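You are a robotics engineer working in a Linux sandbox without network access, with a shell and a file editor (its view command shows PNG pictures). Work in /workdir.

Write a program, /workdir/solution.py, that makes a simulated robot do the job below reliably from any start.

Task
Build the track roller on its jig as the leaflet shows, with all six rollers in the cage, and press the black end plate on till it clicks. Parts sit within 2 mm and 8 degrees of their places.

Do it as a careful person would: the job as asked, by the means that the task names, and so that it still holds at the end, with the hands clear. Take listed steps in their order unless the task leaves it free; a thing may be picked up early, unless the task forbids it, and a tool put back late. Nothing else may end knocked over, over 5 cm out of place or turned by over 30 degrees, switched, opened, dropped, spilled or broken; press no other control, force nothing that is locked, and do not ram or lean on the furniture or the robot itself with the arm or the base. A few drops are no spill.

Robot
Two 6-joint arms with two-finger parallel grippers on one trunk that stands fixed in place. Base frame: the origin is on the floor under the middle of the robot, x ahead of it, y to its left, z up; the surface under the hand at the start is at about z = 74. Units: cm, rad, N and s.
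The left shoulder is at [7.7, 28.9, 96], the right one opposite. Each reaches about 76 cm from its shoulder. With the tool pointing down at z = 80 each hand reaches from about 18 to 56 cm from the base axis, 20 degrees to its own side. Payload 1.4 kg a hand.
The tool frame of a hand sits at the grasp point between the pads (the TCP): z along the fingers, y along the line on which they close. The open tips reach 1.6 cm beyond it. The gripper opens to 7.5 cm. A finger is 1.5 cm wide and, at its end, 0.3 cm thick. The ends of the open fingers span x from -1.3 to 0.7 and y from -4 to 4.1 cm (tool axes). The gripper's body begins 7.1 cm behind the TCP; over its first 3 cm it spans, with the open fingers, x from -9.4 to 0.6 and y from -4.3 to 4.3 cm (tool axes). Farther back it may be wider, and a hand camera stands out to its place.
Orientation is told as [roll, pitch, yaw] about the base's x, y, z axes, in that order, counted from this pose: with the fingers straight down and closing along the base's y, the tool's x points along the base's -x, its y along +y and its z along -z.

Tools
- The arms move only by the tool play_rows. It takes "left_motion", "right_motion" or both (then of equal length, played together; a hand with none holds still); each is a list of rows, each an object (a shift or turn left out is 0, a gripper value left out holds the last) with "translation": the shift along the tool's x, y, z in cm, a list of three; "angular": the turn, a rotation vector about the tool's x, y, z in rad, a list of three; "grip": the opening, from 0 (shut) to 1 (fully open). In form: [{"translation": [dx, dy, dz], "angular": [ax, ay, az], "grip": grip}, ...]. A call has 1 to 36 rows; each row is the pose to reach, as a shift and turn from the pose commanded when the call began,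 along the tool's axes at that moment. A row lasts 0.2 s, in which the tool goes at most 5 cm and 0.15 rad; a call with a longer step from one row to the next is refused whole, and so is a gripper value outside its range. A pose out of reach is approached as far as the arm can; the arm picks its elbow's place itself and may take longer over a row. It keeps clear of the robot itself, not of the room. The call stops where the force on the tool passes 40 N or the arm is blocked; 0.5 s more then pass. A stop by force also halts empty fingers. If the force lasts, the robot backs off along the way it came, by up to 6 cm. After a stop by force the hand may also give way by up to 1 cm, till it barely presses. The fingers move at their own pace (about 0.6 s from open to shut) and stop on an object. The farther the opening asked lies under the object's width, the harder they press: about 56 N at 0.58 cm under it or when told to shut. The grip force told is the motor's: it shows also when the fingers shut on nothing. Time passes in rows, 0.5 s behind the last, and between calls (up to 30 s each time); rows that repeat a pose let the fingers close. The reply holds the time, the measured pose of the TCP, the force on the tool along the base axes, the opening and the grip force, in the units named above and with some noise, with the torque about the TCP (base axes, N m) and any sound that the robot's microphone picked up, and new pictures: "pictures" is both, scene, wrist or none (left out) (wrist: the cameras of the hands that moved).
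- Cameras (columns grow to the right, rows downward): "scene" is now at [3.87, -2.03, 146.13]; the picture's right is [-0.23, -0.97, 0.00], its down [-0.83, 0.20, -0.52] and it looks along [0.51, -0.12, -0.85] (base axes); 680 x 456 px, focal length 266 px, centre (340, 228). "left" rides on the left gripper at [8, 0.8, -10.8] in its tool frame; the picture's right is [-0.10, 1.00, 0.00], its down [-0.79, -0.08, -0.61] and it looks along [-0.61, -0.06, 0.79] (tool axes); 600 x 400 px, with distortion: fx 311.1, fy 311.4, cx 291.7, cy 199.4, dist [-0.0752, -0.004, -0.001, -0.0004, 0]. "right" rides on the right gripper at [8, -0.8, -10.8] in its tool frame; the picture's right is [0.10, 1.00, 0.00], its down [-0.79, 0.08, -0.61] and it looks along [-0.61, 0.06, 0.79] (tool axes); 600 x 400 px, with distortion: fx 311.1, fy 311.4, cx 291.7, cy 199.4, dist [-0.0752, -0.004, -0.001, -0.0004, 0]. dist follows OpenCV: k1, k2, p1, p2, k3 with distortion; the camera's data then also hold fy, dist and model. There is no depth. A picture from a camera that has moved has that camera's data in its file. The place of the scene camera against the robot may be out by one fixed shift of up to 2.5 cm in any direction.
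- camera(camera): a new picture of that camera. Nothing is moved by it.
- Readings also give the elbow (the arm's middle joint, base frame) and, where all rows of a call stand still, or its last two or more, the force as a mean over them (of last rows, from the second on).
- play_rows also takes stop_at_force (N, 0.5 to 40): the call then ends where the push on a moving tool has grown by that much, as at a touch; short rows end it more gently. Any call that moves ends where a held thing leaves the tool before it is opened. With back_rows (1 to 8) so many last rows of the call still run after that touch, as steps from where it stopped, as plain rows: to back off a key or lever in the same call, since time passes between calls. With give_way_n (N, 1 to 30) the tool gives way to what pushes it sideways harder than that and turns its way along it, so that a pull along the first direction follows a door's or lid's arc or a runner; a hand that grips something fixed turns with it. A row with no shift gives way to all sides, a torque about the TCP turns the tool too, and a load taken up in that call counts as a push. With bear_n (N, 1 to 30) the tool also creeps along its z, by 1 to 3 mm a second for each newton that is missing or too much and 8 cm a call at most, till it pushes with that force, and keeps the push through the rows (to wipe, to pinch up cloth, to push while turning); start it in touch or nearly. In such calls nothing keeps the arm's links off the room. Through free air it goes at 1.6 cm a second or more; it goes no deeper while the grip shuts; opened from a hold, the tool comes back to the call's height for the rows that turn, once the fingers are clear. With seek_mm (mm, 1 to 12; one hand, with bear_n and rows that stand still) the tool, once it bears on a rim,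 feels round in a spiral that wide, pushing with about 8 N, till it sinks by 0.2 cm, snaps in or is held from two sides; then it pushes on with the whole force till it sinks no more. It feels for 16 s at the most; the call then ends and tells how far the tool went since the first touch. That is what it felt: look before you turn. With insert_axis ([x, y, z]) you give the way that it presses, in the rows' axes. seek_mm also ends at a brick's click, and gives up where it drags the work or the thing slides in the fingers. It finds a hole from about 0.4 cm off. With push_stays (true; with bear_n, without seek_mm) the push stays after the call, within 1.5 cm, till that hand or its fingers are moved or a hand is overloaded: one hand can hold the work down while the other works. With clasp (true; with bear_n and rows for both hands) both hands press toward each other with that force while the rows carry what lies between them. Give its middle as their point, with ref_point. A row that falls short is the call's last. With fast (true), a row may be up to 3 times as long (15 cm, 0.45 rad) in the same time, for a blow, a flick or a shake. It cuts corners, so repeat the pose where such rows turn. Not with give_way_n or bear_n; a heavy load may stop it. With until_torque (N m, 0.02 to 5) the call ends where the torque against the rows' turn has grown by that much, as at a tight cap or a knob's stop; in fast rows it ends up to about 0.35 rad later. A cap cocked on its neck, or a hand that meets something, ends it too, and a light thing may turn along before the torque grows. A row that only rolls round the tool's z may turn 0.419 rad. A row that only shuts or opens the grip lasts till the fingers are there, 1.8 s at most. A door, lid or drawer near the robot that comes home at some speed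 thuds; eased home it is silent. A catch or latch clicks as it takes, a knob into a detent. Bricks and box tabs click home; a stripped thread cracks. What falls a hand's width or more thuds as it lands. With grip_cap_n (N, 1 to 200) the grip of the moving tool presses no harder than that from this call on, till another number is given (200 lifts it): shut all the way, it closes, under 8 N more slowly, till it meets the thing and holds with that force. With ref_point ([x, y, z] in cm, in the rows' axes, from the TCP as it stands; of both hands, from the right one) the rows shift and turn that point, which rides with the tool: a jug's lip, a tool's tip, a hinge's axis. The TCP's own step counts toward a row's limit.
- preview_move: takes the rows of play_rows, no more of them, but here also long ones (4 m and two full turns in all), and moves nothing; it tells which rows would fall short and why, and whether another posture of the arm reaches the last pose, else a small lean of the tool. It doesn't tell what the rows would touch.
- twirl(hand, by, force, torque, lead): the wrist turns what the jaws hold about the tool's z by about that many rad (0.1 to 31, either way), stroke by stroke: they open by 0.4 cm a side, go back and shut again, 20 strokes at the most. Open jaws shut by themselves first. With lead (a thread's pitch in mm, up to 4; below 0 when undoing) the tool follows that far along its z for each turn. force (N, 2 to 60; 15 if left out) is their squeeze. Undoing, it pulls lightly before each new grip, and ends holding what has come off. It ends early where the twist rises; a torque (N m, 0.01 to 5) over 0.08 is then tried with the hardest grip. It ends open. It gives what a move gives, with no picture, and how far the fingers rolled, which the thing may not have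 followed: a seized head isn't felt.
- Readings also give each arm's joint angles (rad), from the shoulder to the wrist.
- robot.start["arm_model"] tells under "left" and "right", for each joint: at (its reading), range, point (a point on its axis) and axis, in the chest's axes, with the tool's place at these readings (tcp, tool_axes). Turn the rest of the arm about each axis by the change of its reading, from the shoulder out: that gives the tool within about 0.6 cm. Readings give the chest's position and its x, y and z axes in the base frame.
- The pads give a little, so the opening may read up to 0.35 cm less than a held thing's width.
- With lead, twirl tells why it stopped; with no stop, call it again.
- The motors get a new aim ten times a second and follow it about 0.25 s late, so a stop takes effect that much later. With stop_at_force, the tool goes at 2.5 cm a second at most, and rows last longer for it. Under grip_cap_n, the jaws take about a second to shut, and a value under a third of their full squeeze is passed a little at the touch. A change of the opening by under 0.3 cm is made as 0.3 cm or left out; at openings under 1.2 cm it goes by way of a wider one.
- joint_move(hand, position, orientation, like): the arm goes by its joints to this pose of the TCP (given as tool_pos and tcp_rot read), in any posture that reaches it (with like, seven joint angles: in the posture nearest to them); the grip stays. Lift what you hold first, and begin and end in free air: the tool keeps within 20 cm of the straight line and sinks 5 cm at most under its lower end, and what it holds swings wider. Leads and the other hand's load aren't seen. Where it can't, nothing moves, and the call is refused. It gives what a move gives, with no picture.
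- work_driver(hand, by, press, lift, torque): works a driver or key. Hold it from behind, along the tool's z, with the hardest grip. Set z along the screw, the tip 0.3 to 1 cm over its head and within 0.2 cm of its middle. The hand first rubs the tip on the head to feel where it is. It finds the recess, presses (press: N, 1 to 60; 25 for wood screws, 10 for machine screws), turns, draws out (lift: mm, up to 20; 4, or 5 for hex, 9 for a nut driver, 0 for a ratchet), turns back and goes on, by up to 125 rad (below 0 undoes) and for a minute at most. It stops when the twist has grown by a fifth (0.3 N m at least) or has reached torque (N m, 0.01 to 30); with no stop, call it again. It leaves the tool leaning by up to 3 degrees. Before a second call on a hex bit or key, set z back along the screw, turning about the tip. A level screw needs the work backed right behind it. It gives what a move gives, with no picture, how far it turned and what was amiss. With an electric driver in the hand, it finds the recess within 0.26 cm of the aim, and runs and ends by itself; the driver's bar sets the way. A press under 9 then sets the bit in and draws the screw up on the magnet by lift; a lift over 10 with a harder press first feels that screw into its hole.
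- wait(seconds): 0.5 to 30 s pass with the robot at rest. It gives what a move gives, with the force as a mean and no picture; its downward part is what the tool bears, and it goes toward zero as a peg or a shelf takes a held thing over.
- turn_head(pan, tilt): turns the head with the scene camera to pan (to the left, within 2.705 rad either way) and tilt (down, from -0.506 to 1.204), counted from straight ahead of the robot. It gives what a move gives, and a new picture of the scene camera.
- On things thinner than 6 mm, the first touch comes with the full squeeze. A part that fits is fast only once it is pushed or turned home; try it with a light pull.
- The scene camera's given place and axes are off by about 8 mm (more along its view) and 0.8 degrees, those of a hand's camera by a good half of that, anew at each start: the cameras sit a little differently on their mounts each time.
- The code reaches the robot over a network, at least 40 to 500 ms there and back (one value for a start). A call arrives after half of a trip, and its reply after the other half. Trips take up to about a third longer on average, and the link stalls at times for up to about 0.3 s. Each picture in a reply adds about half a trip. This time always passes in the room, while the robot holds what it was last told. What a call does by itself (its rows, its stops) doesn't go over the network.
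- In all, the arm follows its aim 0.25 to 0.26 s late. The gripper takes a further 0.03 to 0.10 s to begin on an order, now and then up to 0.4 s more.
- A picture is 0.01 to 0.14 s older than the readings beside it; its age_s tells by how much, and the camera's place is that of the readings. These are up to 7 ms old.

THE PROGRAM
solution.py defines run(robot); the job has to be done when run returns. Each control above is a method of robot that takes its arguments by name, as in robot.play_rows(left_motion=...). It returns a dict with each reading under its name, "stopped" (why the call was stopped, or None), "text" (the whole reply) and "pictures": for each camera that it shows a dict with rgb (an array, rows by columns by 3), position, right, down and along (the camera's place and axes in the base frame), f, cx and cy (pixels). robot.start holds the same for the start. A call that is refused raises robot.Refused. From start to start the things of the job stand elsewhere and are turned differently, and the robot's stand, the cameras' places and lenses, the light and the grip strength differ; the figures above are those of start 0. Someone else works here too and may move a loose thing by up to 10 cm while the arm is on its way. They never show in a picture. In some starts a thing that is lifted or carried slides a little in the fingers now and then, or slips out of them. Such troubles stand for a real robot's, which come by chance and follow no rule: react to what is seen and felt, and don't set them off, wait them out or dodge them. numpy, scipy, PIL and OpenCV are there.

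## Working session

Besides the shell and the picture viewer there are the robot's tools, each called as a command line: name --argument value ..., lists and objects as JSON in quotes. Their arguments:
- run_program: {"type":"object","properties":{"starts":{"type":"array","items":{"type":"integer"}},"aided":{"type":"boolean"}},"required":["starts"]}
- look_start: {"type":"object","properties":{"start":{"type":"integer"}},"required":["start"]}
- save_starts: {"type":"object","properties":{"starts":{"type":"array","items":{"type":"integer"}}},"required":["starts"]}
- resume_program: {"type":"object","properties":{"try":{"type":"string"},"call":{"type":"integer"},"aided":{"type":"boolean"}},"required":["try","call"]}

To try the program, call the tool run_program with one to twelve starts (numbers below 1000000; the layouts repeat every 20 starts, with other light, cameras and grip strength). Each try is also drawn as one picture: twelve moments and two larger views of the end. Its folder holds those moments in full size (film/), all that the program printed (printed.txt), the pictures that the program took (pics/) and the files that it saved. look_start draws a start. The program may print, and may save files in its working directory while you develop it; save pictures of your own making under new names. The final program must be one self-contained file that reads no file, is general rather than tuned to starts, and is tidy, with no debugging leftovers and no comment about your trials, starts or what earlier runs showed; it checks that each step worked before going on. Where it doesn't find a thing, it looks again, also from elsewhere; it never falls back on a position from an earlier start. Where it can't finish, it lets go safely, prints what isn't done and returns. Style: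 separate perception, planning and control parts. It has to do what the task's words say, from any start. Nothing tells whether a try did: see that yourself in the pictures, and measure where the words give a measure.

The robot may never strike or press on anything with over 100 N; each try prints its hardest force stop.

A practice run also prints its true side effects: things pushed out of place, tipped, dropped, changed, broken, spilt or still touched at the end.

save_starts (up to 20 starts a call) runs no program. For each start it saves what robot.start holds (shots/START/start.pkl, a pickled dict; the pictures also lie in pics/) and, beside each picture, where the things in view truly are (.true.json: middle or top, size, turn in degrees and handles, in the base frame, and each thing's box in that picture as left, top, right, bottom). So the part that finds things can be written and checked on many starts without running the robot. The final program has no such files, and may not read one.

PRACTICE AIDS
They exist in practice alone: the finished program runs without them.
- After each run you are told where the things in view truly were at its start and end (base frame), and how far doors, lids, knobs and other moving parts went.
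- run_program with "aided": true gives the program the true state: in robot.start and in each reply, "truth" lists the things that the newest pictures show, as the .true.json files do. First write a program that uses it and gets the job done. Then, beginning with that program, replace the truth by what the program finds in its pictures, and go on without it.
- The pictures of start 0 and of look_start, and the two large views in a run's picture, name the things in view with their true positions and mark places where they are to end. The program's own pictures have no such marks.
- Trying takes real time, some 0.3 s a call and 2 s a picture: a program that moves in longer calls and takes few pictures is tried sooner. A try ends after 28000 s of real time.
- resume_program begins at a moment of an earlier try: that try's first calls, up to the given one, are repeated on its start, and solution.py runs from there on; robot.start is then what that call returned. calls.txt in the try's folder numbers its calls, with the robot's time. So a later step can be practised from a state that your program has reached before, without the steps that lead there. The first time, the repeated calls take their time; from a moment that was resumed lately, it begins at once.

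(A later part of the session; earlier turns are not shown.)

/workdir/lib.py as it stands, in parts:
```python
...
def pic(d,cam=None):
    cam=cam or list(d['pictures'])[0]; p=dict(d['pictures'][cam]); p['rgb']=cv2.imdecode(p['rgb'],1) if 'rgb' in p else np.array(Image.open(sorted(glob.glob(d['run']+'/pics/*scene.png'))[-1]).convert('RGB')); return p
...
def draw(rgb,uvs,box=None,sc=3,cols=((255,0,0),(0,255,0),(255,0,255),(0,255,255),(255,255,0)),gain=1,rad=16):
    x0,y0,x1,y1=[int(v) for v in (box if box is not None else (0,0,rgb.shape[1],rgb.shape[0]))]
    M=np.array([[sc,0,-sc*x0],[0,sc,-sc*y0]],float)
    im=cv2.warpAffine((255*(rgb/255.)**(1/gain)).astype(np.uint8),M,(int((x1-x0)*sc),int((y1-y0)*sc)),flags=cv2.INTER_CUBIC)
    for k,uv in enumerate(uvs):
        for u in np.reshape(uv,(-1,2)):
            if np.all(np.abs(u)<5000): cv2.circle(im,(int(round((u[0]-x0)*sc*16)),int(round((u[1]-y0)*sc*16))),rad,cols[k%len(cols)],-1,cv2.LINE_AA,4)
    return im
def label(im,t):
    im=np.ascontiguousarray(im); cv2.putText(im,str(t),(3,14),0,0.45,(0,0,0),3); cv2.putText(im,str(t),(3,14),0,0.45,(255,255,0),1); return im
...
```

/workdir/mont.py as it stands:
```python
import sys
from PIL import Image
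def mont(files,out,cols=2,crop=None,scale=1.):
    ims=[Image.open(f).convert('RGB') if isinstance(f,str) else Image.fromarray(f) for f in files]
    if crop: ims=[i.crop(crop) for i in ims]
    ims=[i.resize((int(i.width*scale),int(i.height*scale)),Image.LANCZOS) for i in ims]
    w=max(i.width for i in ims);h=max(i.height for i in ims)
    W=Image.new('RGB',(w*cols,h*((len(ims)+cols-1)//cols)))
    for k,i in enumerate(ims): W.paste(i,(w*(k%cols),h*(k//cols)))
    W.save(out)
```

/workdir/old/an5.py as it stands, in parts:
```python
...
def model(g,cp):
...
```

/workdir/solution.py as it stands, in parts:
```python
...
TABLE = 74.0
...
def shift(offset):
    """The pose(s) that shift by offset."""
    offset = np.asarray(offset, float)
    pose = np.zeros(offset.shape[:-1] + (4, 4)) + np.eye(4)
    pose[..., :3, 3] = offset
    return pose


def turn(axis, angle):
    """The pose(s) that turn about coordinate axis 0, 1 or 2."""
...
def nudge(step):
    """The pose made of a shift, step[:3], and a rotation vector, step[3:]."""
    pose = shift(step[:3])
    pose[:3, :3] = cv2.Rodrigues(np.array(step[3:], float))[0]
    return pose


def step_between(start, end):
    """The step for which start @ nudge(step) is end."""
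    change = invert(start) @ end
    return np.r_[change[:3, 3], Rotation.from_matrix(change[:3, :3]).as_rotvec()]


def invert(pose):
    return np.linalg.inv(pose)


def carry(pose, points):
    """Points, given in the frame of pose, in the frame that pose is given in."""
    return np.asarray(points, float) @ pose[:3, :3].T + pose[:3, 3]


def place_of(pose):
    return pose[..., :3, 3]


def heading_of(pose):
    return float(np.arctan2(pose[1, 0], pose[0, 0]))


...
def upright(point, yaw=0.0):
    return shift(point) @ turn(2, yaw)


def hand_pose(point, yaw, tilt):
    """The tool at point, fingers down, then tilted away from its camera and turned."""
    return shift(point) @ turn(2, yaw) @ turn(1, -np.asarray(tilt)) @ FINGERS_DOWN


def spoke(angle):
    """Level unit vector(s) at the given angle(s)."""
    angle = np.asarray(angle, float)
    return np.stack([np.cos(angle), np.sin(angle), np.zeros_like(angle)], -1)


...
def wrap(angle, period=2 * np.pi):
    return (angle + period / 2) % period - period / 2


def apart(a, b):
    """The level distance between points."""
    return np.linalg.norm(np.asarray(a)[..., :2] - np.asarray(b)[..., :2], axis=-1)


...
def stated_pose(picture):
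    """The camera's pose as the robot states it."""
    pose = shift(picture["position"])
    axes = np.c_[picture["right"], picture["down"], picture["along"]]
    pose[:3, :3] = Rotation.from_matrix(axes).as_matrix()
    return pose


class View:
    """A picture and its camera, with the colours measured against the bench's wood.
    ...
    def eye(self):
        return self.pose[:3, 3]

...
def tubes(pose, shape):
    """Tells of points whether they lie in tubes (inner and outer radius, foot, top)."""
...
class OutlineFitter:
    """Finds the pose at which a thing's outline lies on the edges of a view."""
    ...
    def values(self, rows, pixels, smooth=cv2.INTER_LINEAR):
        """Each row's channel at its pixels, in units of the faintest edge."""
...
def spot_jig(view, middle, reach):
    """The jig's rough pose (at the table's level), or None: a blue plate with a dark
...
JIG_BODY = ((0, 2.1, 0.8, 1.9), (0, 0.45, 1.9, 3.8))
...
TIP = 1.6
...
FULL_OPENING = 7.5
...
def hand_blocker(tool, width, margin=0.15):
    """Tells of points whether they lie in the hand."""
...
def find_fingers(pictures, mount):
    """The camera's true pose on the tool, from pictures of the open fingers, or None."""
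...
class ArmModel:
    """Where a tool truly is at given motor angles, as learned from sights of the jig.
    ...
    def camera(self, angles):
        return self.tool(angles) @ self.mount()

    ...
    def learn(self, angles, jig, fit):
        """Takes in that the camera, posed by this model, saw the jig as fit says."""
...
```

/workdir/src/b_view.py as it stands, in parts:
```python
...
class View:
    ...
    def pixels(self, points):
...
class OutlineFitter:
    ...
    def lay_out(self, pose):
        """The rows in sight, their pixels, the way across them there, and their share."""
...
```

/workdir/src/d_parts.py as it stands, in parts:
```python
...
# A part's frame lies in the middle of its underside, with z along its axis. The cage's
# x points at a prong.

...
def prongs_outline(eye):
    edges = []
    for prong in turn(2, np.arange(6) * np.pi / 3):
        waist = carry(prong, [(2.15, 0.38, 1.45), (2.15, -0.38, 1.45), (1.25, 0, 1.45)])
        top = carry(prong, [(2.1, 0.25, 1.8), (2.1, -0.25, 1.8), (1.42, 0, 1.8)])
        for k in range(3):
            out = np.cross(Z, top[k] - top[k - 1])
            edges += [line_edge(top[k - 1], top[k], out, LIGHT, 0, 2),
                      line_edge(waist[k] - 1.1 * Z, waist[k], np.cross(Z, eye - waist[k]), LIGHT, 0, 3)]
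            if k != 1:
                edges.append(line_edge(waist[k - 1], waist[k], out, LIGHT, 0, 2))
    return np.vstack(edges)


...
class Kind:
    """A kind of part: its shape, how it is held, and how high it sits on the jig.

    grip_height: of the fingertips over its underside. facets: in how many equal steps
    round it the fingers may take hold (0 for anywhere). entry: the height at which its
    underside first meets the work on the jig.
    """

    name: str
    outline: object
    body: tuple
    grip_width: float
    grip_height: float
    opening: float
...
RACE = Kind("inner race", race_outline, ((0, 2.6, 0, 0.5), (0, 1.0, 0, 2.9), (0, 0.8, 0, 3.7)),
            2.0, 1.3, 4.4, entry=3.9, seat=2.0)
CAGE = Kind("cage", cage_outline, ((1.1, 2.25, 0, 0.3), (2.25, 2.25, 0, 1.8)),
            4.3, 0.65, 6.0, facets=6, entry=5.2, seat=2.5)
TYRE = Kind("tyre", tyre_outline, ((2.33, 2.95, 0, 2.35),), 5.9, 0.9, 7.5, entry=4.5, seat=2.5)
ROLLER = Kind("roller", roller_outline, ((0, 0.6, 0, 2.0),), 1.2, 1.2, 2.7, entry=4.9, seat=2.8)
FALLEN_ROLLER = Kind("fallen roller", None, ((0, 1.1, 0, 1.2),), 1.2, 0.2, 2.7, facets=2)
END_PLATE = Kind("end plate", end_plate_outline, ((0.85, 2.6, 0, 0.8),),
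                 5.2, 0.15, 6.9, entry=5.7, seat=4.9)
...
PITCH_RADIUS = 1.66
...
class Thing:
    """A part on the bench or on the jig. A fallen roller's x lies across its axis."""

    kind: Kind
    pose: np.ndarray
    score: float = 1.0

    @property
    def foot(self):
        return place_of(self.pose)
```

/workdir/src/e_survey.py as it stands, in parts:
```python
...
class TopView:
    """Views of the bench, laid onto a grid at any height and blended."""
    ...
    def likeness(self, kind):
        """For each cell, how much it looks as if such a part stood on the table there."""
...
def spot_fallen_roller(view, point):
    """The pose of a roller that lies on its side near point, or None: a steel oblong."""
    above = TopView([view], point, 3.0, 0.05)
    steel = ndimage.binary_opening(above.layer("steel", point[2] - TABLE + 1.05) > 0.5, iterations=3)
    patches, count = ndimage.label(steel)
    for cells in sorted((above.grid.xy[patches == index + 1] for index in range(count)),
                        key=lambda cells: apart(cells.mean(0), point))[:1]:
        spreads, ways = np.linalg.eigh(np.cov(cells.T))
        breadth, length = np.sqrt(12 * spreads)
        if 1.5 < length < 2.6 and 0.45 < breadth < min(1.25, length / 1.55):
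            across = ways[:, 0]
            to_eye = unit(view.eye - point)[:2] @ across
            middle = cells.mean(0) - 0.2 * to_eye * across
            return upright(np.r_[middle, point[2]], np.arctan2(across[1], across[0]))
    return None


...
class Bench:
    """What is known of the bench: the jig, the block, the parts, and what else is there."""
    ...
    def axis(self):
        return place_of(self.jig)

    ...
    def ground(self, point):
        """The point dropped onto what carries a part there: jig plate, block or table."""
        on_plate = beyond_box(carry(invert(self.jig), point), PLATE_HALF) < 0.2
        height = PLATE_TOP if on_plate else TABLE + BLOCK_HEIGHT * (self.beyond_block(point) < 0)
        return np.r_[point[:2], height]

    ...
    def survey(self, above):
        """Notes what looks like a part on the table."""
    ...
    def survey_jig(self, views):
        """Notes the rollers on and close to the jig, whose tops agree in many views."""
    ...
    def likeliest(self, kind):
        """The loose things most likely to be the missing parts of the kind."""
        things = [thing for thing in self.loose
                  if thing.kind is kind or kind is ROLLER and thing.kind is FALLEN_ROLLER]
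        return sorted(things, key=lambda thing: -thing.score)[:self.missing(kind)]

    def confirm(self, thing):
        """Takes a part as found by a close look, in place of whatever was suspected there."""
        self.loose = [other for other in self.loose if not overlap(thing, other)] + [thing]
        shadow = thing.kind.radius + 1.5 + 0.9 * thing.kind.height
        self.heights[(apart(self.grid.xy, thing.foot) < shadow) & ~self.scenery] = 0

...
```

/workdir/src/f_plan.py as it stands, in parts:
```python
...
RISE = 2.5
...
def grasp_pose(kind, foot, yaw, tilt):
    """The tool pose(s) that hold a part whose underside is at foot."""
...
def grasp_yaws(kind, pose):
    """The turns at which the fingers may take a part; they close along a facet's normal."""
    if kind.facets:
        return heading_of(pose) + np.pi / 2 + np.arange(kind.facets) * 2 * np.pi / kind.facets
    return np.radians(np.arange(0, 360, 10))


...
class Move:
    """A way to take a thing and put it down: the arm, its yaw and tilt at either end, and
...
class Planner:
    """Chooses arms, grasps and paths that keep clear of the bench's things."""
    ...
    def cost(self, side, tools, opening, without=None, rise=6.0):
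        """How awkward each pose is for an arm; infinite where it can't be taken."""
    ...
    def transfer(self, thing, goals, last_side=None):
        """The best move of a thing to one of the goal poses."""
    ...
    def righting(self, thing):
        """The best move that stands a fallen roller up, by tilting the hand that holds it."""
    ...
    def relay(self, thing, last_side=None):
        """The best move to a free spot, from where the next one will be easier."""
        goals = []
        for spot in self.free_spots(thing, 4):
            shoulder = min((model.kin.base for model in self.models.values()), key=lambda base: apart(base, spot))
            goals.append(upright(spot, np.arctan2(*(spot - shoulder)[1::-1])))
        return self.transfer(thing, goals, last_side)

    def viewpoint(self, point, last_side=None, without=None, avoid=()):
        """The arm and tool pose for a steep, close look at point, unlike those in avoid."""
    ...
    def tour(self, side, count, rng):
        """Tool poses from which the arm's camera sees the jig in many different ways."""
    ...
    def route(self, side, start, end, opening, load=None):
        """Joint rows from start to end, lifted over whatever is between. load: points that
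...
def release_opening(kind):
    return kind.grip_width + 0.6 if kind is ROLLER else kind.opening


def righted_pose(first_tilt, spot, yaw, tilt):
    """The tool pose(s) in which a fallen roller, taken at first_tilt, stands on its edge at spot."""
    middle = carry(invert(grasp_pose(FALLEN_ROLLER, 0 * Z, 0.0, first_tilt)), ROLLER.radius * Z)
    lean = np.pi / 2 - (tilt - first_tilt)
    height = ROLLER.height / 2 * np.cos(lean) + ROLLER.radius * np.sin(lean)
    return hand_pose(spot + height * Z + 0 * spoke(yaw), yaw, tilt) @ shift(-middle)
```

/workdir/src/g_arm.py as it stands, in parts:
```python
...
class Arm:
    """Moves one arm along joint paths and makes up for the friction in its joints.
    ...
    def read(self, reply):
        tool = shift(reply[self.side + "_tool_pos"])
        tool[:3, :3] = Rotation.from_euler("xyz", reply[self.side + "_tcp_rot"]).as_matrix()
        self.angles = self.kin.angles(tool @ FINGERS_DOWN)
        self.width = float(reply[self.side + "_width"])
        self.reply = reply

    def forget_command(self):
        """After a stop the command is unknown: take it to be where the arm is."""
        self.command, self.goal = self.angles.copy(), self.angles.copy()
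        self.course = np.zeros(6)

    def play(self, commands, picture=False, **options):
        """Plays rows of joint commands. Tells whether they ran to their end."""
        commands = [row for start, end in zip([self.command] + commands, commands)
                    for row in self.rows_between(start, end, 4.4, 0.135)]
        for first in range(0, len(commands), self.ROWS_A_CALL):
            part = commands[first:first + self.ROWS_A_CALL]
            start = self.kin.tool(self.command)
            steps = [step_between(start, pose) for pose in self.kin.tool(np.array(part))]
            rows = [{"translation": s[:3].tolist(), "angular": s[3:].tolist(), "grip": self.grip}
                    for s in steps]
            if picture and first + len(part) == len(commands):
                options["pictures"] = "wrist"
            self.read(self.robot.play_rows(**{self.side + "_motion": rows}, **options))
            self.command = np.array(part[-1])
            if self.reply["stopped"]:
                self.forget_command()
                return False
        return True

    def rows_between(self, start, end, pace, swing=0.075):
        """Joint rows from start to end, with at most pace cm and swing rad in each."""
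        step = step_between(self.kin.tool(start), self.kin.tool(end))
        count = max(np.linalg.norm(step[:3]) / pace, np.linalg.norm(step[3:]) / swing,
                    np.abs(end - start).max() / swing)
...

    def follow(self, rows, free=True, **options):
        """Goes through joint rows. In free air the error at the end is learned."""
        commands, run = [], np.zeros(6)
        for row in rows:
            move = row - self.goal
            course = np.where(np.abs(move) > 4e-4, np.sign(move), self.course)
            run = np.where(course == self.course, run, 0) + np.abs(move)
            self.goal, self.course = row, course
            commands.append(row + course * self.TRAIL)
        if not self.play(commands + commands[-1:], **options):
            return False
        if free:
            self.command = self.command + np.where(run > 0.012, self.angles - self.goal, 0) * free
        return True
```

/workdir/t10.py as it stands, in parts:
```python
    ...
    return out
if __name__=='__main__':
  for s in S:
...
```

```bash
cd /workdir && python - <<'EOF'
s=open('src/d_parts.py').read()
s=s.replace("# x points at a prong.","# x points at a pocket.").replace("for prong in turn(2, np.arange(6) * np.pi / 3):","for prong in turn(2, (np.arange(6) + 0.5) * np.pi / 3):")
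s=s.replace("A fallen roller's x lies across its axis.","A fallen roller's x lies along its axis.")
s=s.replace("facets=6, entry=5.2","facets=6, entry=5.7").replace("1.2, 1.2, 2.7, entry=4.9","1.2, 1.2, 2.7, entry=5.7")
s=s.replace("entry: the height at which its\n    underside first meets the work on the jig.","entry: the height at which its\n    underside may first meet the work on the jig.")
open('src/d_parts.py','w').write(s)
s=open('src/f_plan.py').read()
s=s.replace("return heading_of(pose) + np.pi / 2 + np.arange","return heading_of(pose) + np.arange").replace("The turns at which the fingers may take a part; they close along a facet's normal.","The turns of the hand at which the fingers may take a part.")
open('src/f_plan.py','w').write(s)
s=open('src/e_survey.py').read()
s=s.replace("np.arctan2(across[1], across[0]))","np.arctan2(ways[1, 1], ways[0, 1]))")
open('src/e_survey.py','w').write(s)
s=open('src/g_arm.py').read()
s=s.replace('''    def play(self, commands, picture=False, **options):''','''    def play(self, commands, **options):''').replace('''            if picture and first + len(part) == len(commands):
                options["pictures"] = "wrist"
''','')
s=s.replace("def follow(self, rows, free=True, **options):\n        \"\"\"Goes through joint rows. In free air the error at the end is learned.\"\"\"","def follow(self, rows, learn=0.0, **options):\n        \"\"\"Goes through joint rows, and makes up for that share of the error at the end.\"\"\"")
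s=s.replace('''        if free:
            self.command = self.command + np.where(run > 0.012, self.angles - self.goal, 0) * free
''','''        self.command = self.command + np.where(run > 0.012, self.angles - self.goal, 0) * learn
''')
s+='''

class Mishap(Exception):
    """A step went wrong in a way that another attempt may mend."""


class Hand:
    """An arm together with its model: it goes to true poses, grips and looks."""

    def __init__(self, robot, side):
        self.robot, self.side, self.arm = robot, side, Arm(robot, side)
        stated = stated_pose(robot.start["pictures"][side])
        self.model = ArmModel(self.arm.kin, invert(self.arm.kin.tool(self.arm.angles)) @ stated)
        self.rest = np.array([0.95 if side == "left" else -0.95, -0.15, 1.55, 1.6, 0, 0])
        self.load = None

    @property
    def tool(self):
        return self.model.tool(self.arm.angles)

    @property
    def aim(self):
        return self.model.tool(self.arm.goal)

    def angles(self, tools):
        return np.clip(self.model.angles(tools), *(self.arm.kin.limits + [0.005, -0.005]).T)

    def picture(self):
        reply = self.robot.camera(camera=self.side)
        self.arm.read(reply)
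        return reply["pictures"][self.side], self.arm.angles, self.arm.width

    def view(self, picture=None):
        picture, angles, width = picture or self.picture()
        dbg(pose=self.model.camera(angles), tool=self.model.tool(angles), width=width, load=self.load and (self.load.kind.name, self.load.pose)) #dbg
        return View(picture, self.model.camera(angles), [hand_blocker(self.model.tool(angles), width + 0.1)])

    def follow(self, rows, learn=1.0, **options):
        ran = self.arm.follow(rows, learn, **options)
        if self.load and self.arm.width < self.load.kind.grip_width - 0.6:
            raise Mishap(f"the {self.load.kind.name} left the fingers")
        if not ran:
            raise Mishap(f"the {self.side} arm was stopped: {self.arm.reply['stopped']}")

    def line(self, start, end, pace):
        """Joint rows along the straight line between two sets of angles."""
        first = self.model.tool(start)
        step = step_between(first, self.model.tool(end))
        shares = np.linspace(0, 1, int(np.linalg.norm(step[:3]) / pace) + 2)[1:]
        rows = self.angles(np.array([first @ nudge(share * step) for share in shares]))
        rows += np.outer(shares, end - rows[-1]) + np.outer(1 - shares, start - self.angles(first))
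        return list(np.where(Arm.SIDEWAYS, start + np.outer(shares, end - start), rows))

    def rise(self, height, pace=0.6):
        self.stroke(shift(height * Z) @ self.aim, pace)

    def stroke(self, tool, pace=0.35):
        """Goes up or down to a pose, leaving alone the joints that move the tool sideways."""
        end = np.where(Arm.SIDEWAYS, self.arm.goal, self.angles(tool))
        self.follow(self.line(self.arm.goal, end, pace), 0.0)

    def enter(self, tool, learn=1.0):
        """Comes down to a nearby pose, with each joint arriving from its usual side."""
        end = self.angles(tool)
        top = np.where(Arm.SIDEWAYS, end, self.angles(shift(RISE * Z) @ tool))
        wind_up = Arm.SIDEWAYS * Arm.WIND_UP
        below = place_of(tool)[2] + RISE - place_of(self.aim)[2]
        start = self.angles(shift(max(below - 1, 0) * Z) @ self.aim)
        self.follow(self.line(self.arm.goal, start, 0.8) + self.arm.rows_between(start, top - wind_up, 1.0)
                    + [top - share * wind_up for share in (1, 0.6, 0.25, 0)] + self.line(top, end, 0.4), learn)

    def settle(self, tool, tolerance=0.05):
        """Enters a pose over again until the motors read that the fingertips are there."""
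        for attempt in range(5):
            self.enter(tool, 0.5 if attempt else 1.0)
            dbg(e=(10*(carry(self.tool, TIP * Z)-carry(tool, TIP * Z))).round(1)) #dbg
            if apart(carry(self.tool, TIP * Z), carry(tool, TIP * Z)) < tolerance * (1 + attempt / 3):
                return

    def open(self, opening):
        self.load = None
        self.move_fingers(opening)

    def move_fingers(self, opening):
        self.arm.grip = opening / FULL_OPENING
        self.arm.play([self.arm.command] * 3)
'''
open('src/g_arm.py','w').write(s)
EOF
cat > src/e2_close.py <<'EOF'

# ======================================================================================
# Perception: close looks
# ======================================================================================

LEAST_SUPPORT = {RACE: 0.5, CAGE: 0.4, TYRE: 0.38, ROLLER: 0.35, END_PLATE: 0.6}


def bodies(things, drift=np.eye(4)):
    return [tubes(drift @ thing.pose, thing.kind.body) for thing in things]


def fit_part(view, kind, guess, spread, reach=0.0, heights=(0.0,), blockers=()):
    fitter = OutlineFitter(view, kind.outline, kind.core, blockers)
    return fitter.fit(guess, spread, reach, heights, (3, 2, 2, 2))


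def locate(view, kind, guess, reach, blockers=()):
    """The pose of a part that stands within reach of guess, or None."""
    turns = np.radians([0, 15, 30, -15]) if kind is CAGE and reach > 0.6 else [0.0]
    spread = [reach, reach, 0.03, 0.003, 0.003, 0.1 if kind is CAGE else 1e-4]
    fit = max((fit_part(view, kind, guess @ turn(2, angle), spread, reach, blockers=blockers)
               for angle in turns), key=lambda fit: fit.support)
    dbg('locate', kind.name, fit.support, fit.seen, step_between(guess, fit.pose)[[0, 1, 2, 5]], fits=[(kind.name, fit.pose)]) #dbg
    if fit.support < LEAST_SUPPORT[kind] or fit.seen < 0.3:
        return None
    return upright(np.r_[place_of(fit.pose)[:2], guess[2, 3]], heading_of(fit.pose))


def recognise(view, bench, thing, reach):
    """The part, exactly placed, if the view shows it within reach of where it was; or None."""
    kind = ROLLER if thing.kind is FALLEN_ROLLER else thing.kind
    blockers = bodies(bench.built) + [tubes(bench.jig, JIG_BODY)]
    foot = thing.foot
    if thing.score <= 1 or kind is not ROLLER:
        above = TopView([view], foot, reach + 5)
        scores = above.likeness(kind) * (apart(above.grid.xy, foot) < reach)
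        peaks = above.peaks(kind, scores, 0.3)
        dbg('recognise', kind.name, [(p.score, p.foot - foot) for p in peaks]) #dbg
        if not peaks:
            return None
        foot = bench.ground(peaks[0].foot)
    fallen = spot_fallen_roller(view, foot) if kind is ROLLER else None
    if fallen is not None:
        return Thing(FALLEN_ROLLER, fallen)
    pose = locate(view, kind, upright(foot), 0.8, blockers)
    return None if pose is None else Thing(kind, pose, max(thing.score, 1.0))


def sight_jig(view, bench, load_pose=None, load_kind=None):
    """How the jig shows in a close view; None if it doesn't."""
    blockers = bodies(bench.built) + ([tubes(load_pose, load_kind.body)] if load_kind else [])
    fit = OutlineFitter(view, jig_outline, JIG_BODY, blockers).fit(
        bench.jig, [0.2, 0.2, 0.12, 0.008, 0.008, 0.008], 0.5, windows=(4, 3, 2, 2))
    dbg('jig', fit.support, fit.seen, step_between(bench.jig, fit.pose) * [10, 10, 10, 57, 57, 57], fits=[('jig', fit.pose)]) #dbg
    return fit if fit.support > 0.55 else None


def sight_load(view, kind, guess, loose, blockers=()):
    """Fits the held part. loose: it may have slid between the fingers since guess."""
    swing = 0.01 if kind is ROLLER else 0.03
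    spread = [0.3, 0.04, 0.15, 0.006, swing, 0.02 if kind is CAGE else 1e-4] if loose else [
        0.15, 0.06, 0.04, 0.004, 0.004, 0.03 if kind is CAGE else 1e-4]
    fit = fit_part(view, kind, guess, spread, 0.25, blockers=blockers)
    dbg('load', fit.support, fit.seen, step_between(guess, fit.pose) * [10, 10, 10, 57, 57, 57], fits=[(kind.name, fit.pose)]) #dbg
    return fit
EOF
mv src/e_survey.py src/e1_survey.py
cat > src/h_job.py <<'EOF'

# ======================================================================================
# The job
# ======================================================================================


class Stuck(Exception):
    """The job can't go on."""


class Job:
    """The leaflet's steps, each checked, and tried again if it went wrong."""

    def __init__(self, robot):
        self.robot = robot
        self.hands = {side: Hand(robot, side) for side in ("right", "left")}
        self.hand = self.bench = self.planner = None
        self.rng = np.random.default_rng(0)

    # Getting about ---------------------------------------------------------------------

    @property
    def side(self):
        return self.hand and self.hand.side

    def use(self, side):
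        if side != self.side:
            self.park()
            self.hand = self.hands[side]
        return self.hand

    def park(self):
        if self.hand:
            self.go(self.hand.rest)
            self.hand = None

    def go(self, angles):
        hand, load = self.hand, self.hand.load
        points = load and carry(load.pose, load.kind.radius * spoke(np.arange(8) * np.pi / 4))
        hand.follow(self.planner.route(hand.side, hand.arm.goal, angles, hand.arm.width, points))

    def approach(self, tool):
        """Travels to a pose and comes down into it."""
        self.go(self.hand.angles(shift(RISE * Z) @ tool))
        self.hand.enter(tool)

    # Finding things --------------------------------------------------------------------

    def scene(self, pan, tilt):
        """A view of the head camera, tied to the jig, and the jig's pose; or Nones."""
        picture = self.robot.turn_head(pan=pan, tilt=tilt)["pictures"]["scene"]
        view = View(picture, stated_pose(picture))
        rough = spot_jig(view, (42, 0), 32)
        if rough is None:
            return None, None
        fit = max((OutlineFitter(view, jig_outline, JIG_BODY).fit(
            rough @ turn(2, angle), [1, 1, 1.2, 0.01, 0.01, 0.1], windows=(2, 2, 1.5, 1.5))
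            for angle in (0, np.pi / 2)), key=lambda fit: fit.support)
        if fit.support < 0.55:
            return None, None
        jig = self.bench.jig if self.bench else upright(
            np.r_[place_of(fit.pose)[:2], TABLE], wrap(heading_of(fit.pose), np.pi))
        seen = fit.pose @ turn(2, np.pi * np.rint((heading_of(jig) - heading_of(fit.pose)) / np.pi))
        view.pose = jig @ invert(seen) @ view.pose
        return view, jig

    def get_bearings(self):
        for hand in self.hands.values():
            hand.follow(hand.arm.rows_between(hand.arm.goal, hand.rest, 2.5))
        for pan, tilt in ((0.0, 1.1), (0.3, 1.0), (-0.3, 1.0), (0.0, 0.9)):
            view, jig = self.scene(pan, tilt)
            if view:
                break
        else:
            raise Stuck("the jig is not to be seen")
        self.bench = Bench(view, jig)
        self.planner = Planner(self.bench, {side: hand.model for side, hand in self.hands.items()})
        views = [self.calibrate(side) for side in self.hands]
        self.bench.survey_jig(views[0][::2] + views[1][::2])
        for view in views[1]:
            self.bench.survey(TopView([view], self.bench.axis, 30)) if False else None

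    def calibrate(self, side):
        """Learns where the hand truly is from a tour round the jig. Gives the tour's views."""
        hand, jig, pictures = self.use(side), self.bench.jig, []
        hand.open(FULL_OPENING)
        for _ in range(3):
            for tool in self.planner.tour(side, 10, self.rng):
                self.approach(tool)
                pictures.append(hand.picture())
            mount = find_fingers([picture for picture, _, _ in pictures], hand.model.bare_mount)
            if mount is not None:
                break
        else:
            raise Stuck(f"the {side} camera doesn't show its fingers")
        hand.model.bare_mount = mount
        for picture in pictures:
            view, guess = hand.view(picture), jig
            if not hand.model.sights:
                guess = spot_jig(view, self.bench.axis, 14)
                if guess is None:
                    continue
                guess = guess @ turn(2, np.pi / 2 * np.rint(wrap(heading_of(jig) - heading_of(guess)) / (np.pi / 2)))
            fit = OutlineFitter(view, jig_outline, JIG_BODY).fit(
                guess, [2, 2, 1.5, 0.06, 0.06, 0.08], 2.0, (-1, 0, 1), (8, 6, 4, 3, 2, 2))
            if fit.support > 0.6:
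                hand.model.learn(picture[1], jig, fit)
        dbg('calibrated', side, len(hand.model.sights), np.std([step_between(jig, hand.model.camera(q) @ s) for q, s, w in hand.model.sights], 0) * [10, 10, 10, 57, 57, 57]) #dbg
        if len(hand.model.sights) < 5:
            raise Stuck(f"the {side} camera doesn't show the jig")
        return [hand.view(picture) for picture in pictures]

    def look_at(self, point, without=None, avoid=()):
        side, tool = self.planner.viewpoint(point, self.side, without, avoid)
        if side is None:
            return None
        self.use(side).open(FULL_OPENING)
        self.approach(tool)
        return self.hand.view()

    def examine(self, thing):
        """Looks at a suspected part from close by. Gives the part, or None if it isn't there."""
        view = self.look_at(thing.foot + thing.kind.height * Z, thing)
        found = view and recognise(view, self.bench, thing, 2.0)
        self.bench.loose.remove(thing)
        if found:
            self.bench.confirm(found)
        elif view:
            self.bench.survey(TopView([view], thing.foot, 16))
        return found

    def find(self, kind):
        """A loose part of the kind, seen from close by."""
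        for attempt in range(12):
            things = self.bench.likeliest(kind)
            if not things:
                raise Stuck(f"no {kind.name} is to be found")
            found = self.examine(things[0])
            if found:
                return found
        raise Stuck(f"no {kind.name} is to be found")

    # Handling parts --------------------------------------------------------------------

    def take(self, thing, move):
        """Grips a part, notes how it sits in the fingers, and lifts it."""
        hand, kind, (yaw, tilt) = self.use(move.side), thing.kind, move.take
        dbg('TAKE', kind.name, thing.foot, move.side, round(move.cost, 1), np.degrees(move.take), np.degrees(move.put)) #dbg
        thing.pose = upright(thing.foot, yaw)
        above = shift((kind.height - kind.grip_height + 0.9) * Z)
        hand.open(kind.opening)
        grasp = grasp_pose(kind, thing.foot, yaw, tilt)
        self.approach(above @ grasp)
        for attempt in range(4):
            view = hand.view()
            if kind is FALLEN_ROLLER:
                pose = spot_fallen_roller(view, thing.foot)
                if pose is not None:
                    pose = upright(place_of(pose), yaw + wrap(heading_of(pose) - yaw, np.pi))
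            else:
                pose = locate(view, kind, thing.pose, 0.6, bodies(self.bench.built))
            if pose is None:
                raise Mishap(f"the {kind.name} is no longer there")
            thing.pose = pose
            grasp = grasp_pose(kind, thing.foot, heading_of(pose), tilt)
            dbg('  off', 10 * (place_of(hand.tool) - place_of(above @ grasp))) #dbg
            if apart(place_of(hand.tool), place_of(grasp)) < 0.1 + 0.03 * attempt:
                break
            hand.settle(above @ grasp, 0.07)
        hand.stroke(grasp)
        hand.move_fingers(0)
        dbg('  shut', hand.arm.width, 10 * (place_of(hand.tool) - place_of(grasp))) #dbg
        if not -0.45 < hand.arm.width - kind.grip_width < 0.25:
            raise Mishap(f"the fingers missed the {kind.name}")
        held = invert(hand.tool) @ thing.pose
        held[1, 3] = 0
        if kind is not FALLEN_ROLLER:
            view = hand.view()
            fit = sight_load(view, kind, hand.tool @ held, False)
            if fit.support > LEAST_SUPPORT[kind]:
                held = invert(hand.tool) @ fit.pose
        hand.load = Thing(kind, held)
        self.bench.loose.remove(thing)
        hand.rise(kind.height + 0.5)

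    def set_down(self, move):
        """Puts the held part on the table, standing it up if the move is meant to."""
        hand, (yaw, tilt) = self.hand, move.put
        kind, spot = hand.load.kind, place_of(move.goal)
        if tilt == move.take[1]:
            tool = upright(spot, yaw) @ invert(hand.load.pose)
        else:
            kind, tool = ROLLER, righted_pose(move.take[1], spot, yaw, tilt)
        self.approach(shift(1.0 * Z) @ tool)
        hand.stroke(shift(-0.15 * Z) @ tool, 0.2)
        dbg('  down', 10 * (place_of(hand.tool) - place_of(tool))) #dbg
        hand.open(kind.opening)
        self.bench.confirm(Thing(kind, upright(spot, yaw)))
        hand.rise(kind.height + 1.0)

    def target(self, view, kind, goal, drift):
        """Where the held part must go, in the terms of the view."""
        return drift @ goal

    def align(self, kind, goal):
        """Brings the held part just above its place, by sight. Gives the tool's pose with
        the part at the goal."""
        hand = self.hand
        above = (TABLE + kind.entry + 0.5 - goal[2, 3]) * Z
        tool = goal @ invert(hand.load.pose)
        self.approach(shift(above + 0.3 * Z) @ tool)
        for attempt in range(5):
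            view = hand.view()
            jig = sight_jig(view, self.bench, hand.tool @ hand.load.pose, kind)
            if jig is None:
                raise Mishap("the jig doesn't show")
            drift = jig.pose @ invert(self.bench.jig)
            fit = sight_load(view, kind, hand.tool @ hand.load.pose, attempt == 0)
            if fit.support > LEAST_SUPPORT[kind]:
                hand.load.pose = invert(hand.tool) @ fit.pose
            wanted = self.target(view, kind, goal, drift)
            tool = wanted @ invert(hand.load.pose)
            off = place_of(invert(wanted) @ hand.tool @ hand.load.pose)
            dbg('  off', 10 * off) #dbg
            if attempt and np.hypot(*off[:2]) < 0.04 + 0.015 * attempt:
                break
            hand.settle(shift(drift[:3, :3] @ above) @ tool)
        return tool

    def insert(self, move):
        hand, kind = self.hand, self.hand.load.kind
        goal = upright(place_of(move.goal), move.put[0])
        for attempt in range(3):
            tool = self.align(kind, goal)
            hand.stroke(shift((0 if kind is ROLLER else -0.15) * Z) @ tool)
            dbg('  in', 10 * (place_of(hand.tool) - place_of(tool)), hand.arm.reply[hand.side + '_contact_force']) #dbg
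            hand.view() #dbg
            if hand.tool[2, 3] - tool[2, 3] < 0.3 or kind is END_PLATE:
                break
            hand.rise(TABLE + kind.entry + 1 - goal[2, 3])
        hand.open(release_opening(kind))
        hand.rise(3.0)
        hand.view() #dbg
        self.bench.built.append(Thing(kind, upright(np.r_[goal[:2, 3], TABLE + kind.seat], heading_of(move.goal))))

    def goals(self, kind):
        """The poses at which the held part may be let go on the jig."""
        jig = self.bench.jig
        if kind is not ROLLER:
            return [jig @ upright(kind.seat * Z, np.pi / 6)]
        pockets = [jig @ turn(2, (k + 0.5) * np.pi / 3) @ shift([PITCH_RADIUS, 0, 3.95]) for k in range(6)]
        return [pocket for pocket in pockets if all(
            thing.kind is not ROLLER or apart(thing.foot, place_of(pocket)) > 0.8 for thing in self.bench.built)]

    def put_aside(self, thing):
        move = self.planner.righting(thing) if thing.kind is FALLEN_ROLLER else Move(np.inf)
        if move.cost > Planner.TOO_COSTLY:
            move = self.planner.relay(thing, self.side)
        if move.side is None:
            raise Stuck(f"the {thing.kind.name} is out of reach")
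        self.take(thing, move)
        self.set_down(move)

    def mount(self, kind):
        for attempt in range(6):
            thing = self.find(kind)
            move = self.planner.transfer(thing, self.goals(kind), self.side) if thing.kind is kind else Move(np.inf)
            if move.cost > Planner.TOO_COSTLY:
                self.put_aside(thing)
            else:
                self.take(thing, move)
                self.insert(move)
                return

    def press(self):
        hand = self.hand
        yaws = np.radians(np.arange(0, 360, 10))
        top = self.bench.axis + (END_PLATE.seat + END_PLATE.height + TIP) * Z
        costs = {side: self.planner.cost(side, hand_pose(top + 0.5 * Z, yaws, 0 * yaws), 3.0) for side in self.hands}
        side = min(costs, key=lambda side: costs[side].min() + (side != self.side))
        hand = self.use(side)
        tool = hand_pose(top, yaws[costs[side].argmin()], 0.0)
        hand.open(3.0)
        self.approach(shift(1.2 * Z) @ tool)
        hand.settle(shift(1.2 * Z) @ tool, 0.1)
        hand.view() #dbg
        hand.stroke(tool)
        dbg('  touch', 10 * (place_of(hand.tool) - place_of(tool)), hand.arm.reply['text'][-300:]) #dbg
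        hand.arm.play([hand.arm.command] * 20, bear_n=30)
        dbg('  pressed', 10 * (place_of(hand.tool) - place_of(tool)), hand.arm.reply['text'], list(hand.arm.reply)) #dbg
        hand.arm.forget_command()
        hand.rise(3.0)
        hand.view() #dbg

    def build(self):
        self.get_bearings()
        for thing in list(self.bench.loose):
            if thing.kind in (ROLLER, FALLEN_ROLLER) and apart(thing.foot, self.bench.axis) < 7.5:
                found = self.examine(thing)
                if found:
                    self.put_aside(found)
        for kind in (RACE, CAGE, TYRE) + (ROLLER,) * 6 + (END_PLATE,):
            self.mount(kind)
        self.press()
        self.park()


def run(robot):
    job = Job(robot)
    try:
        job.build()
    except (Stuck, Mishap) as trouble:
        print("Not done:", trouble)
EOF
cat > dev.py <<'EOF'

import pickle, time, traceback
np.set_printoptions(precision=2,suppress=True,linewidth=170)
class Log:
    def __init__(s,robot):
        s.r=robot; s.start=robot.start; s.Refused=robot.Refused; s.n=0; s.log=[(0,'start',{},s.strip(robot.start))]; s.lines=[]
    def strip(s,d):
        d=dict(d); d['pictures']={c:{k:(cv2.imencode('.png',v,[cv2.IMWRITE_PNG_COMPRESSION,1])[1] if k=='rgb' else v) for k,v in p.items()} for c,p in (d.get('pictures') or {}).items()}; d['tag']=None; return d
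    def __getattr__(s,n):
        def f(*a,**kw):
            s.n+=1; d=getattr(s.r,n)(*a,**kw); s.log.append((s.n,n,kw,s.strip(d)))
            if d.get('stopped'): dbg('STOPPED',d['stopped'])
            return d
        return f
def fmt(a):
    if isinstance(a,(float,np.floating)): return '%.2f'%a
    if isinstance(a,(list,tuple)): return '['+' '.join(fmt(x) for x in a)+']'
    if isinstance(a,np.ndarray): return '['+' '.join('%.1f'%x for x in a.ravel())+']'
    return str(a)
def dbg(*a,**kw):
    d=LOG.log[-1][3]
    if 'fits' in kw: d.setdefault('fits',[]).extend(kw.pop('fits'))
    d.update(kw)
    if a: LOG.lines.append('%d '%LOG.n+' '.join(fmt(x) for x in a))
job_run=run
def run(robot):
    global LOG
    LOG=Log(robot)
    try: job_run(LOG)
    except Exception: dbg(traceback.format_exc()); print(traceback.format_exc()[-600:])
    finally:
        pickle.dump(LOG.log,open('log.pkl','wb')); open('dbg.txt','w').write('\n'.join(LOG.lines)+'\n')
EOF
cat > mk.sh <<'EOF'
cd /workdir; cat src/*.py dev.py > solution.py; python -c "import solution" && git add -A src *.py *.sh >/dev/null 2>&1 && git -c user.name=a -c user.email=a@b commit -qm wip
EOF
echo 'def dbg(*a,**k): pass' >> lib.py; sh mk.sh
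```

```text
(no output)
```

run_program --starts '[105]' --aided true

```text
start 105: the program ran to its end; ended at 24 s after 7 calls; force stops 0; side effects: none; picture: runs/015_start105/film.png
truly, at the start (base frame, cm): flanged inner race middle [29.8, 15.5, 75.8], turned 60.0 degrees; brass cage middle [51.2, 12.9, 74.9], turned 57.0 degrees; steel tyre middle [39.9, 27.2, 75.2], turned -58.0 degrees; bearing roller middle [26.6, -2.7, 75.0], turned 120.0 degrees; bearing roller middle [26.1, 7.1, 75.0], turned -175.0 degrees; bearing roller middle [59.1, -4.8, 75.0], turned 134.0 degrees; bearing roller middle [57.8, -10.6, 75.0], turned -77.0 degrees; bearing roller middle [50.5, -4.7, 75.0], turned -139.0 degrees; bearing roller middle [41.1, 17.6, 75.0], turned 157.0 degrees; black end plate middle [51.0, 2.3, 74.4], turned 7.0 degrees; green hose plug middle [33.9, 38.9, 74.7], turned -180.0 degrees; red steel type middle [44.9, -29.7, 77.0], turned 0.0 degrees; blue hose plug middle [42.9, 36.4, 74.7], turned -180.0 degrees; blue steel type middle [44.9, -56.3, 77.0], turned 0.0 degrees; green steel type middle [44.9, -25.3, 77.0], turned -90.0 degrees; white steel type middle [49.7, -29.7, 77.0], turned -180.0 degrees
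truly, at the end (base frame, cm): flanged inner race middle [29.8, 15.5, 75.8], turned 60.0 degrees; brass cage middle [51.2, 12.9, 74.9], turned 57.0 degrees; steel tyre middle [39.9, 27.2, 75.2], turned -58.0 degrees; bearing roller middle [26.6, -2.7, 75.0], turned 120.0 degrees; bearing roller middle [26.1, 7.1, 75.0], turned -175.0 degrees; bearing roller middle [59.1, -4.8, 75.0], turned 134.0 degrees; bearing roller middle [57.8, -10.6, 75.0], turned -77.0 degrees; bearing roller middle [50.5, -4.7, 75.0], turned -139.0 degrees; bearing roller middle [41.1, 17.6, 75.0], turned 157.0 degrees; black end plate middle [51.0, 2.3, 74.4], turned 7.0 degrees; roller block middle [42.3, -10.0, 74.6], turned -90.0 degrees; green steel type middle [44.9, -25.3, 77.0], turned -90.0 degrees; leaflet middle [73.0, 8.9, 87.3], turned -86.0 degrees; purple steel type middle [49.7, -25.3, 77.0], turned -90.0 degrees; type block middle [47.3, -27.5, 75.1], turned -90.0 degrees; green hose plug middle [33.9, 38.9, 74.7], turned -180.0 degrees
"solution.py", line 1691, in build
    self.get_bearings()
    ~~~~~~~~~~~~~~~~~^^
  File "solution.py", line 1473, in get_bearings
    views = [self.calibrate(side) for side in self.hands]
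             ~~~~~~~~~~~~~~^^^^^^
  File "solution.py", line 1485, in calibrate
    pictures.append(hand.picture())
                    ~~~~~~~~~~~~^^
  File "solution.py", line 1339, in picture
    self.arm.read(reply)
    ~~~~~~~~~~~~~^^^^^^^
  File "solution.py", line 1262, in read
    tool = shift(reply[self.side + "_tool_pos"])
                 ~~~~~^^^^^^^^^^^^^^^^^^^^^^^^^
KeyError: 'right_tool_pos'
```

```bash
cd /workdir && python - <<'EOF'
s=open('src/g_arm.py').read()
s=s.replace('''        reply = self.robot.camera(camera=self.side)
        self.arm.read(reply)
        return reply["pictures"][self.side], self.arm.angles, self.arm.width''','''        self.arm.play([self.arm.command], pictures="wrist")
        return self.arm.reply["pictures"][self.side], self.arm.angles, self.arm.width''')
open('src/g_arm.py','w').write(s)
EOF
wc -l src/*; sh mk.sh
```

```text
  187 src/a_geometry.py
  264 src/b_view.py
  157 src/c_jig.py
  111 src/d_parts.py
  230 src/e1_survey.py
   66 src/e2_close.py
  220 src/f_plan.py
  159 src/g_arm.py
  313 src/h_job.py
 1707 total
```

run_program --starts '[105]' --aided true

```text
start 105: the program ran to its end; ended at 384 s after 136 calls; force stops 0; side effects: none; picture: runs/016_start105/film.png
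truly, at the start (base frame, cm): flanged inner race middle [29.8, 15.5, 75.8], turned 60.0 degrees; brass cage middle [51.2, 12.9, 74.9], turned 57.0 degrees; steel tyre middle [39.9, 27.2, 75.2], turned -58.0 degrees; bearing roller middle [26.6, -2.7, 75.0], turned 120.0 degrees; bearing roller middle [26.1, 7.1, 75.0], turned -175.0 degrees; bearing roller middle [59.1, -4.8, 75.0], turned 134.0 degrees; bearing roller middle [57.8, -10.6, 75.0], turned -77.0 degrees; bearing roller middle [50.5, -4.7, 75.0], turned -139.0 degrees; bearing roller middle [41.1, 17.6, 75.0], turned 157.0 degrees; black end plate middle [51.0, 2.3, 74.4], turned 7.0 degrees; green hose plug middle [33.9, 38.9, 74.7], turned -180.0 degrees; red steel type middle [44.9, -29.7, 77.0], turned 0.0 degrees; blue hose plug middle [42.9, 36.4, 74.7], turned -180.0 degrees; blue steel type middle [44.9, -56.3, 77.0], turned 0.0 degrees; green steel type middle [44.9, -25.3, 77.0], turned -90.0 degrees; white steel type middle [49.7, -29.7, 77.0], turned -180.0 degrees
truly, at the end (base frame, cm): flanged inner race middle [43.8, 3.5, 77.8], turned 101.0 degrees; brass cage middle [43.9, 3.5, 77.4], turned -150.0 degrees; steel tyre middle [39.9, 27.2, 75.2], turned -58.0 degrees; bearing roller middle [59.1, -4.8, 75.0], turned 134.0 degrees; bearing roller middle [41.1, 17.6, 75.0], turned 157.0 degrees; black end plate middle [51.0, 2.3, 74.4], turned 7.0 degrees; blue hose plug middle [42.9, 36.4, 74.7], turned -180.0 degrees; green hose plug middle [33.9, 38.9, 74.7], turned -180.0 degrees; yellow hose plug middle [47.4, 49.9, 74.7], turned -180.0 degrees; red hose plug middle [38.4, 51.9, 74.7], turned -180.0 degrees; blue steel type middle [44.9, -56.3, 77.0], turned 0.0 degrees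; leaflet middle [73.0, 8.9, 87.3], turned -86.0 degrees; roller block middle [42.3, -10.0, 74.6], turned -90.0 degrees; orange steel type middle [44.9, -60.7, 77.0], turned -90.0 degrees; red steel type middle [44.9, -29.7, 77.0], turned 0.0 degrees; type block middle [47.3, -58.5, 75.1], turned -90.0 degrees
Not done: the tyre is no longer there
```

```bash
cd /workdir && cat runs/016_start105/dbg.txt; cat > show.py <<'EOF'
# usage: show.py run n1 n2 ... [-s halfsize cm] : crops round the TCP with fitted outlines
from lib import *
KINDS={k.name:k for k in PARTS+(FALLEN_ROLLER,)}
def crop(d,half=4.5,px=440,lines=True,at=None):
    p=pic(d); v=View(p,d['pose'],[hand_blocker(d['tool'],d['width']+0.1)]); uv=[]
    for name,pose in (d.get('fits',[]) if lines else []):
        o,b=(jig_outline,JIG_BODY) if name=='jig' else (prongs_outline,()) if name=='prongs' else (KINDS[name].outline,KINDS[name].core)
        uv.append(OutlineFitter(v,o,b).lay_out(pose)[1])
    P=carry(d['tool'],[0,0,3]) if at is None else at; c=v.pixels(P); k=311/np.linalg.norm(v.eye-P)*half
    return label(draw(p['rgb'],uv,box=(*(c-k),*(c+k)),sc=px/2/k,rad=14),(d['run'][-12:],d['n']))
if __name__=='__main__':
    a=sys.argv[1:]; half=4.5; px=440; lines='-n' not in a; a=[x for x in a if x!='-n']
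    if '-s' in a: i=a.index('-s'); half=float(a[i+1]); del a[i:i+2]
    if '-p' in a: i=a.index('-p'); px=int(a[i+1]); del a[i:i+2]
    L=load(a[0]); ims=[]
    for n in a[1:]:
        d=[d for d in L if d['n']<=int(n) and 'pose' in d and d['pictures']][-1]; ims.append(crop(d,half,px,lines))
    mont(ims,'a.png',min(len(ims),1760//px))
EOF
```

```text
34 calibrated right 10 [0.3 0.5 0.5 0.3 0.3 0.2]
66 calibrated left 10 [0.2 0.5 0.5 0.2 0.3 0.1]
70 recognise inner race []
74 recognise inner race [[1.00 [0.2 -0.2 0.0]]]
74 locate inner race 0.96 1.00 [0.0 0.0 -0.0 0.0]
74 TAKE inner race [37.0 13.4 74.0] left 1.10 [350.0 8.0] [30.0 8.0]
78 locate inner race 0.91 0.90 [-0.0 0.0 0.0 -0.0]
78   off [0.6 0.5 0.8]
80   shut 2.00 [0.5 -0.1 -0.4]
81 load 0.85 0.71 [-0.8 0.1 -0.0 -0.1 0.0 -0.0]
85 jig 0.94 0.72 [-0.5 0.2 -0.5 -0.1 0.0 0.0]
85 load 0.79 0.73 [-0.2 -0.1 0.2 -0.2 0.2 -0.0]
85   off [-0.2 -4.3 31.3]
90 jig 0.93 0.69 [-0.4 0.1 -0.7 -0.1 -0.0 0.0]
90 load 0.85 0.73 [0.0 0.0 -0.0 0.0 -0.0 -0.0]
90   off [0.5 0.2 23.8]
91   in [-1.0 -0.1 1.4] [-0.30 0.70 4.60]
99 recognise cage [[1.00 [0.0 0.6 0.0]]]
99 locate cage 0.53 1.00 [0.7 0.0 0.0 -0.0]
99 TAKE cage [52.9 12.0 74.0] left 2.30 [237.9 0.0] [30.4 0.0]
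104 locate cage 0.64 1.00 [-0.1 0.1 0.0 -0.0]
104   off [1.0 -2.8 5.1]
109 locate cage 0.58 1.00 [-0.0 0.0 0.0 -0.0]
109   off [0.1 0.3 -0.7]
111   shut 4.42 [-0.1 0.3 -0.3]
112 load 0.60 0.91 [0.1 0.0 0.1 0.0 0.0 -0.0]
117 jig 0.85 0.62 [-0.3 0.4 -0.6 -0.0 -0.1 -0.0]
117 load 0.49 0.93 [0.5 0.1 -0.8 0.0 0.7 0.0]
117   off [-1.6 -2.8 39.5]
121 jig 0.83 0.62 [-0.4 0.3 -0.9 0.0 -0.0 0.0]
121 load 0.48 0.90 [-0.0 -0.1 0.0 0.0 -0.1 -0.3]
121   off [0.6 0.3 36.0]
123 jig 0.83 0.62 [-0.5 0.4 -1.0 0.1 -0.0 -0.0]
123 load 0.50 0.90 [-0.0 0.0 0.0 0.0 -0.0 0.1]
123   off [0.4 -0.0 37.3]
124   in [-0.0 -0.0 1.1] [1.40 1.00 3.00]
132 recognise tyre [[0.88 [0.0 0.2 0.0]]]
132 locate tyre 0.50 1.00 [0.1 -0.1 -0.0 0.0]
132 TAKE tyre [41.5 26.3 74.0] left 1.10 [10.0 8.0] [30.0 8.0]
136 locate tyre 0.38 1.00 [-0.1 0.0 -0.1 -0.0]
```

```bash
cd /workdir && python show.py 016 132 136 112 123 -s 3.6 -p 860
```

```text
(no output)
```

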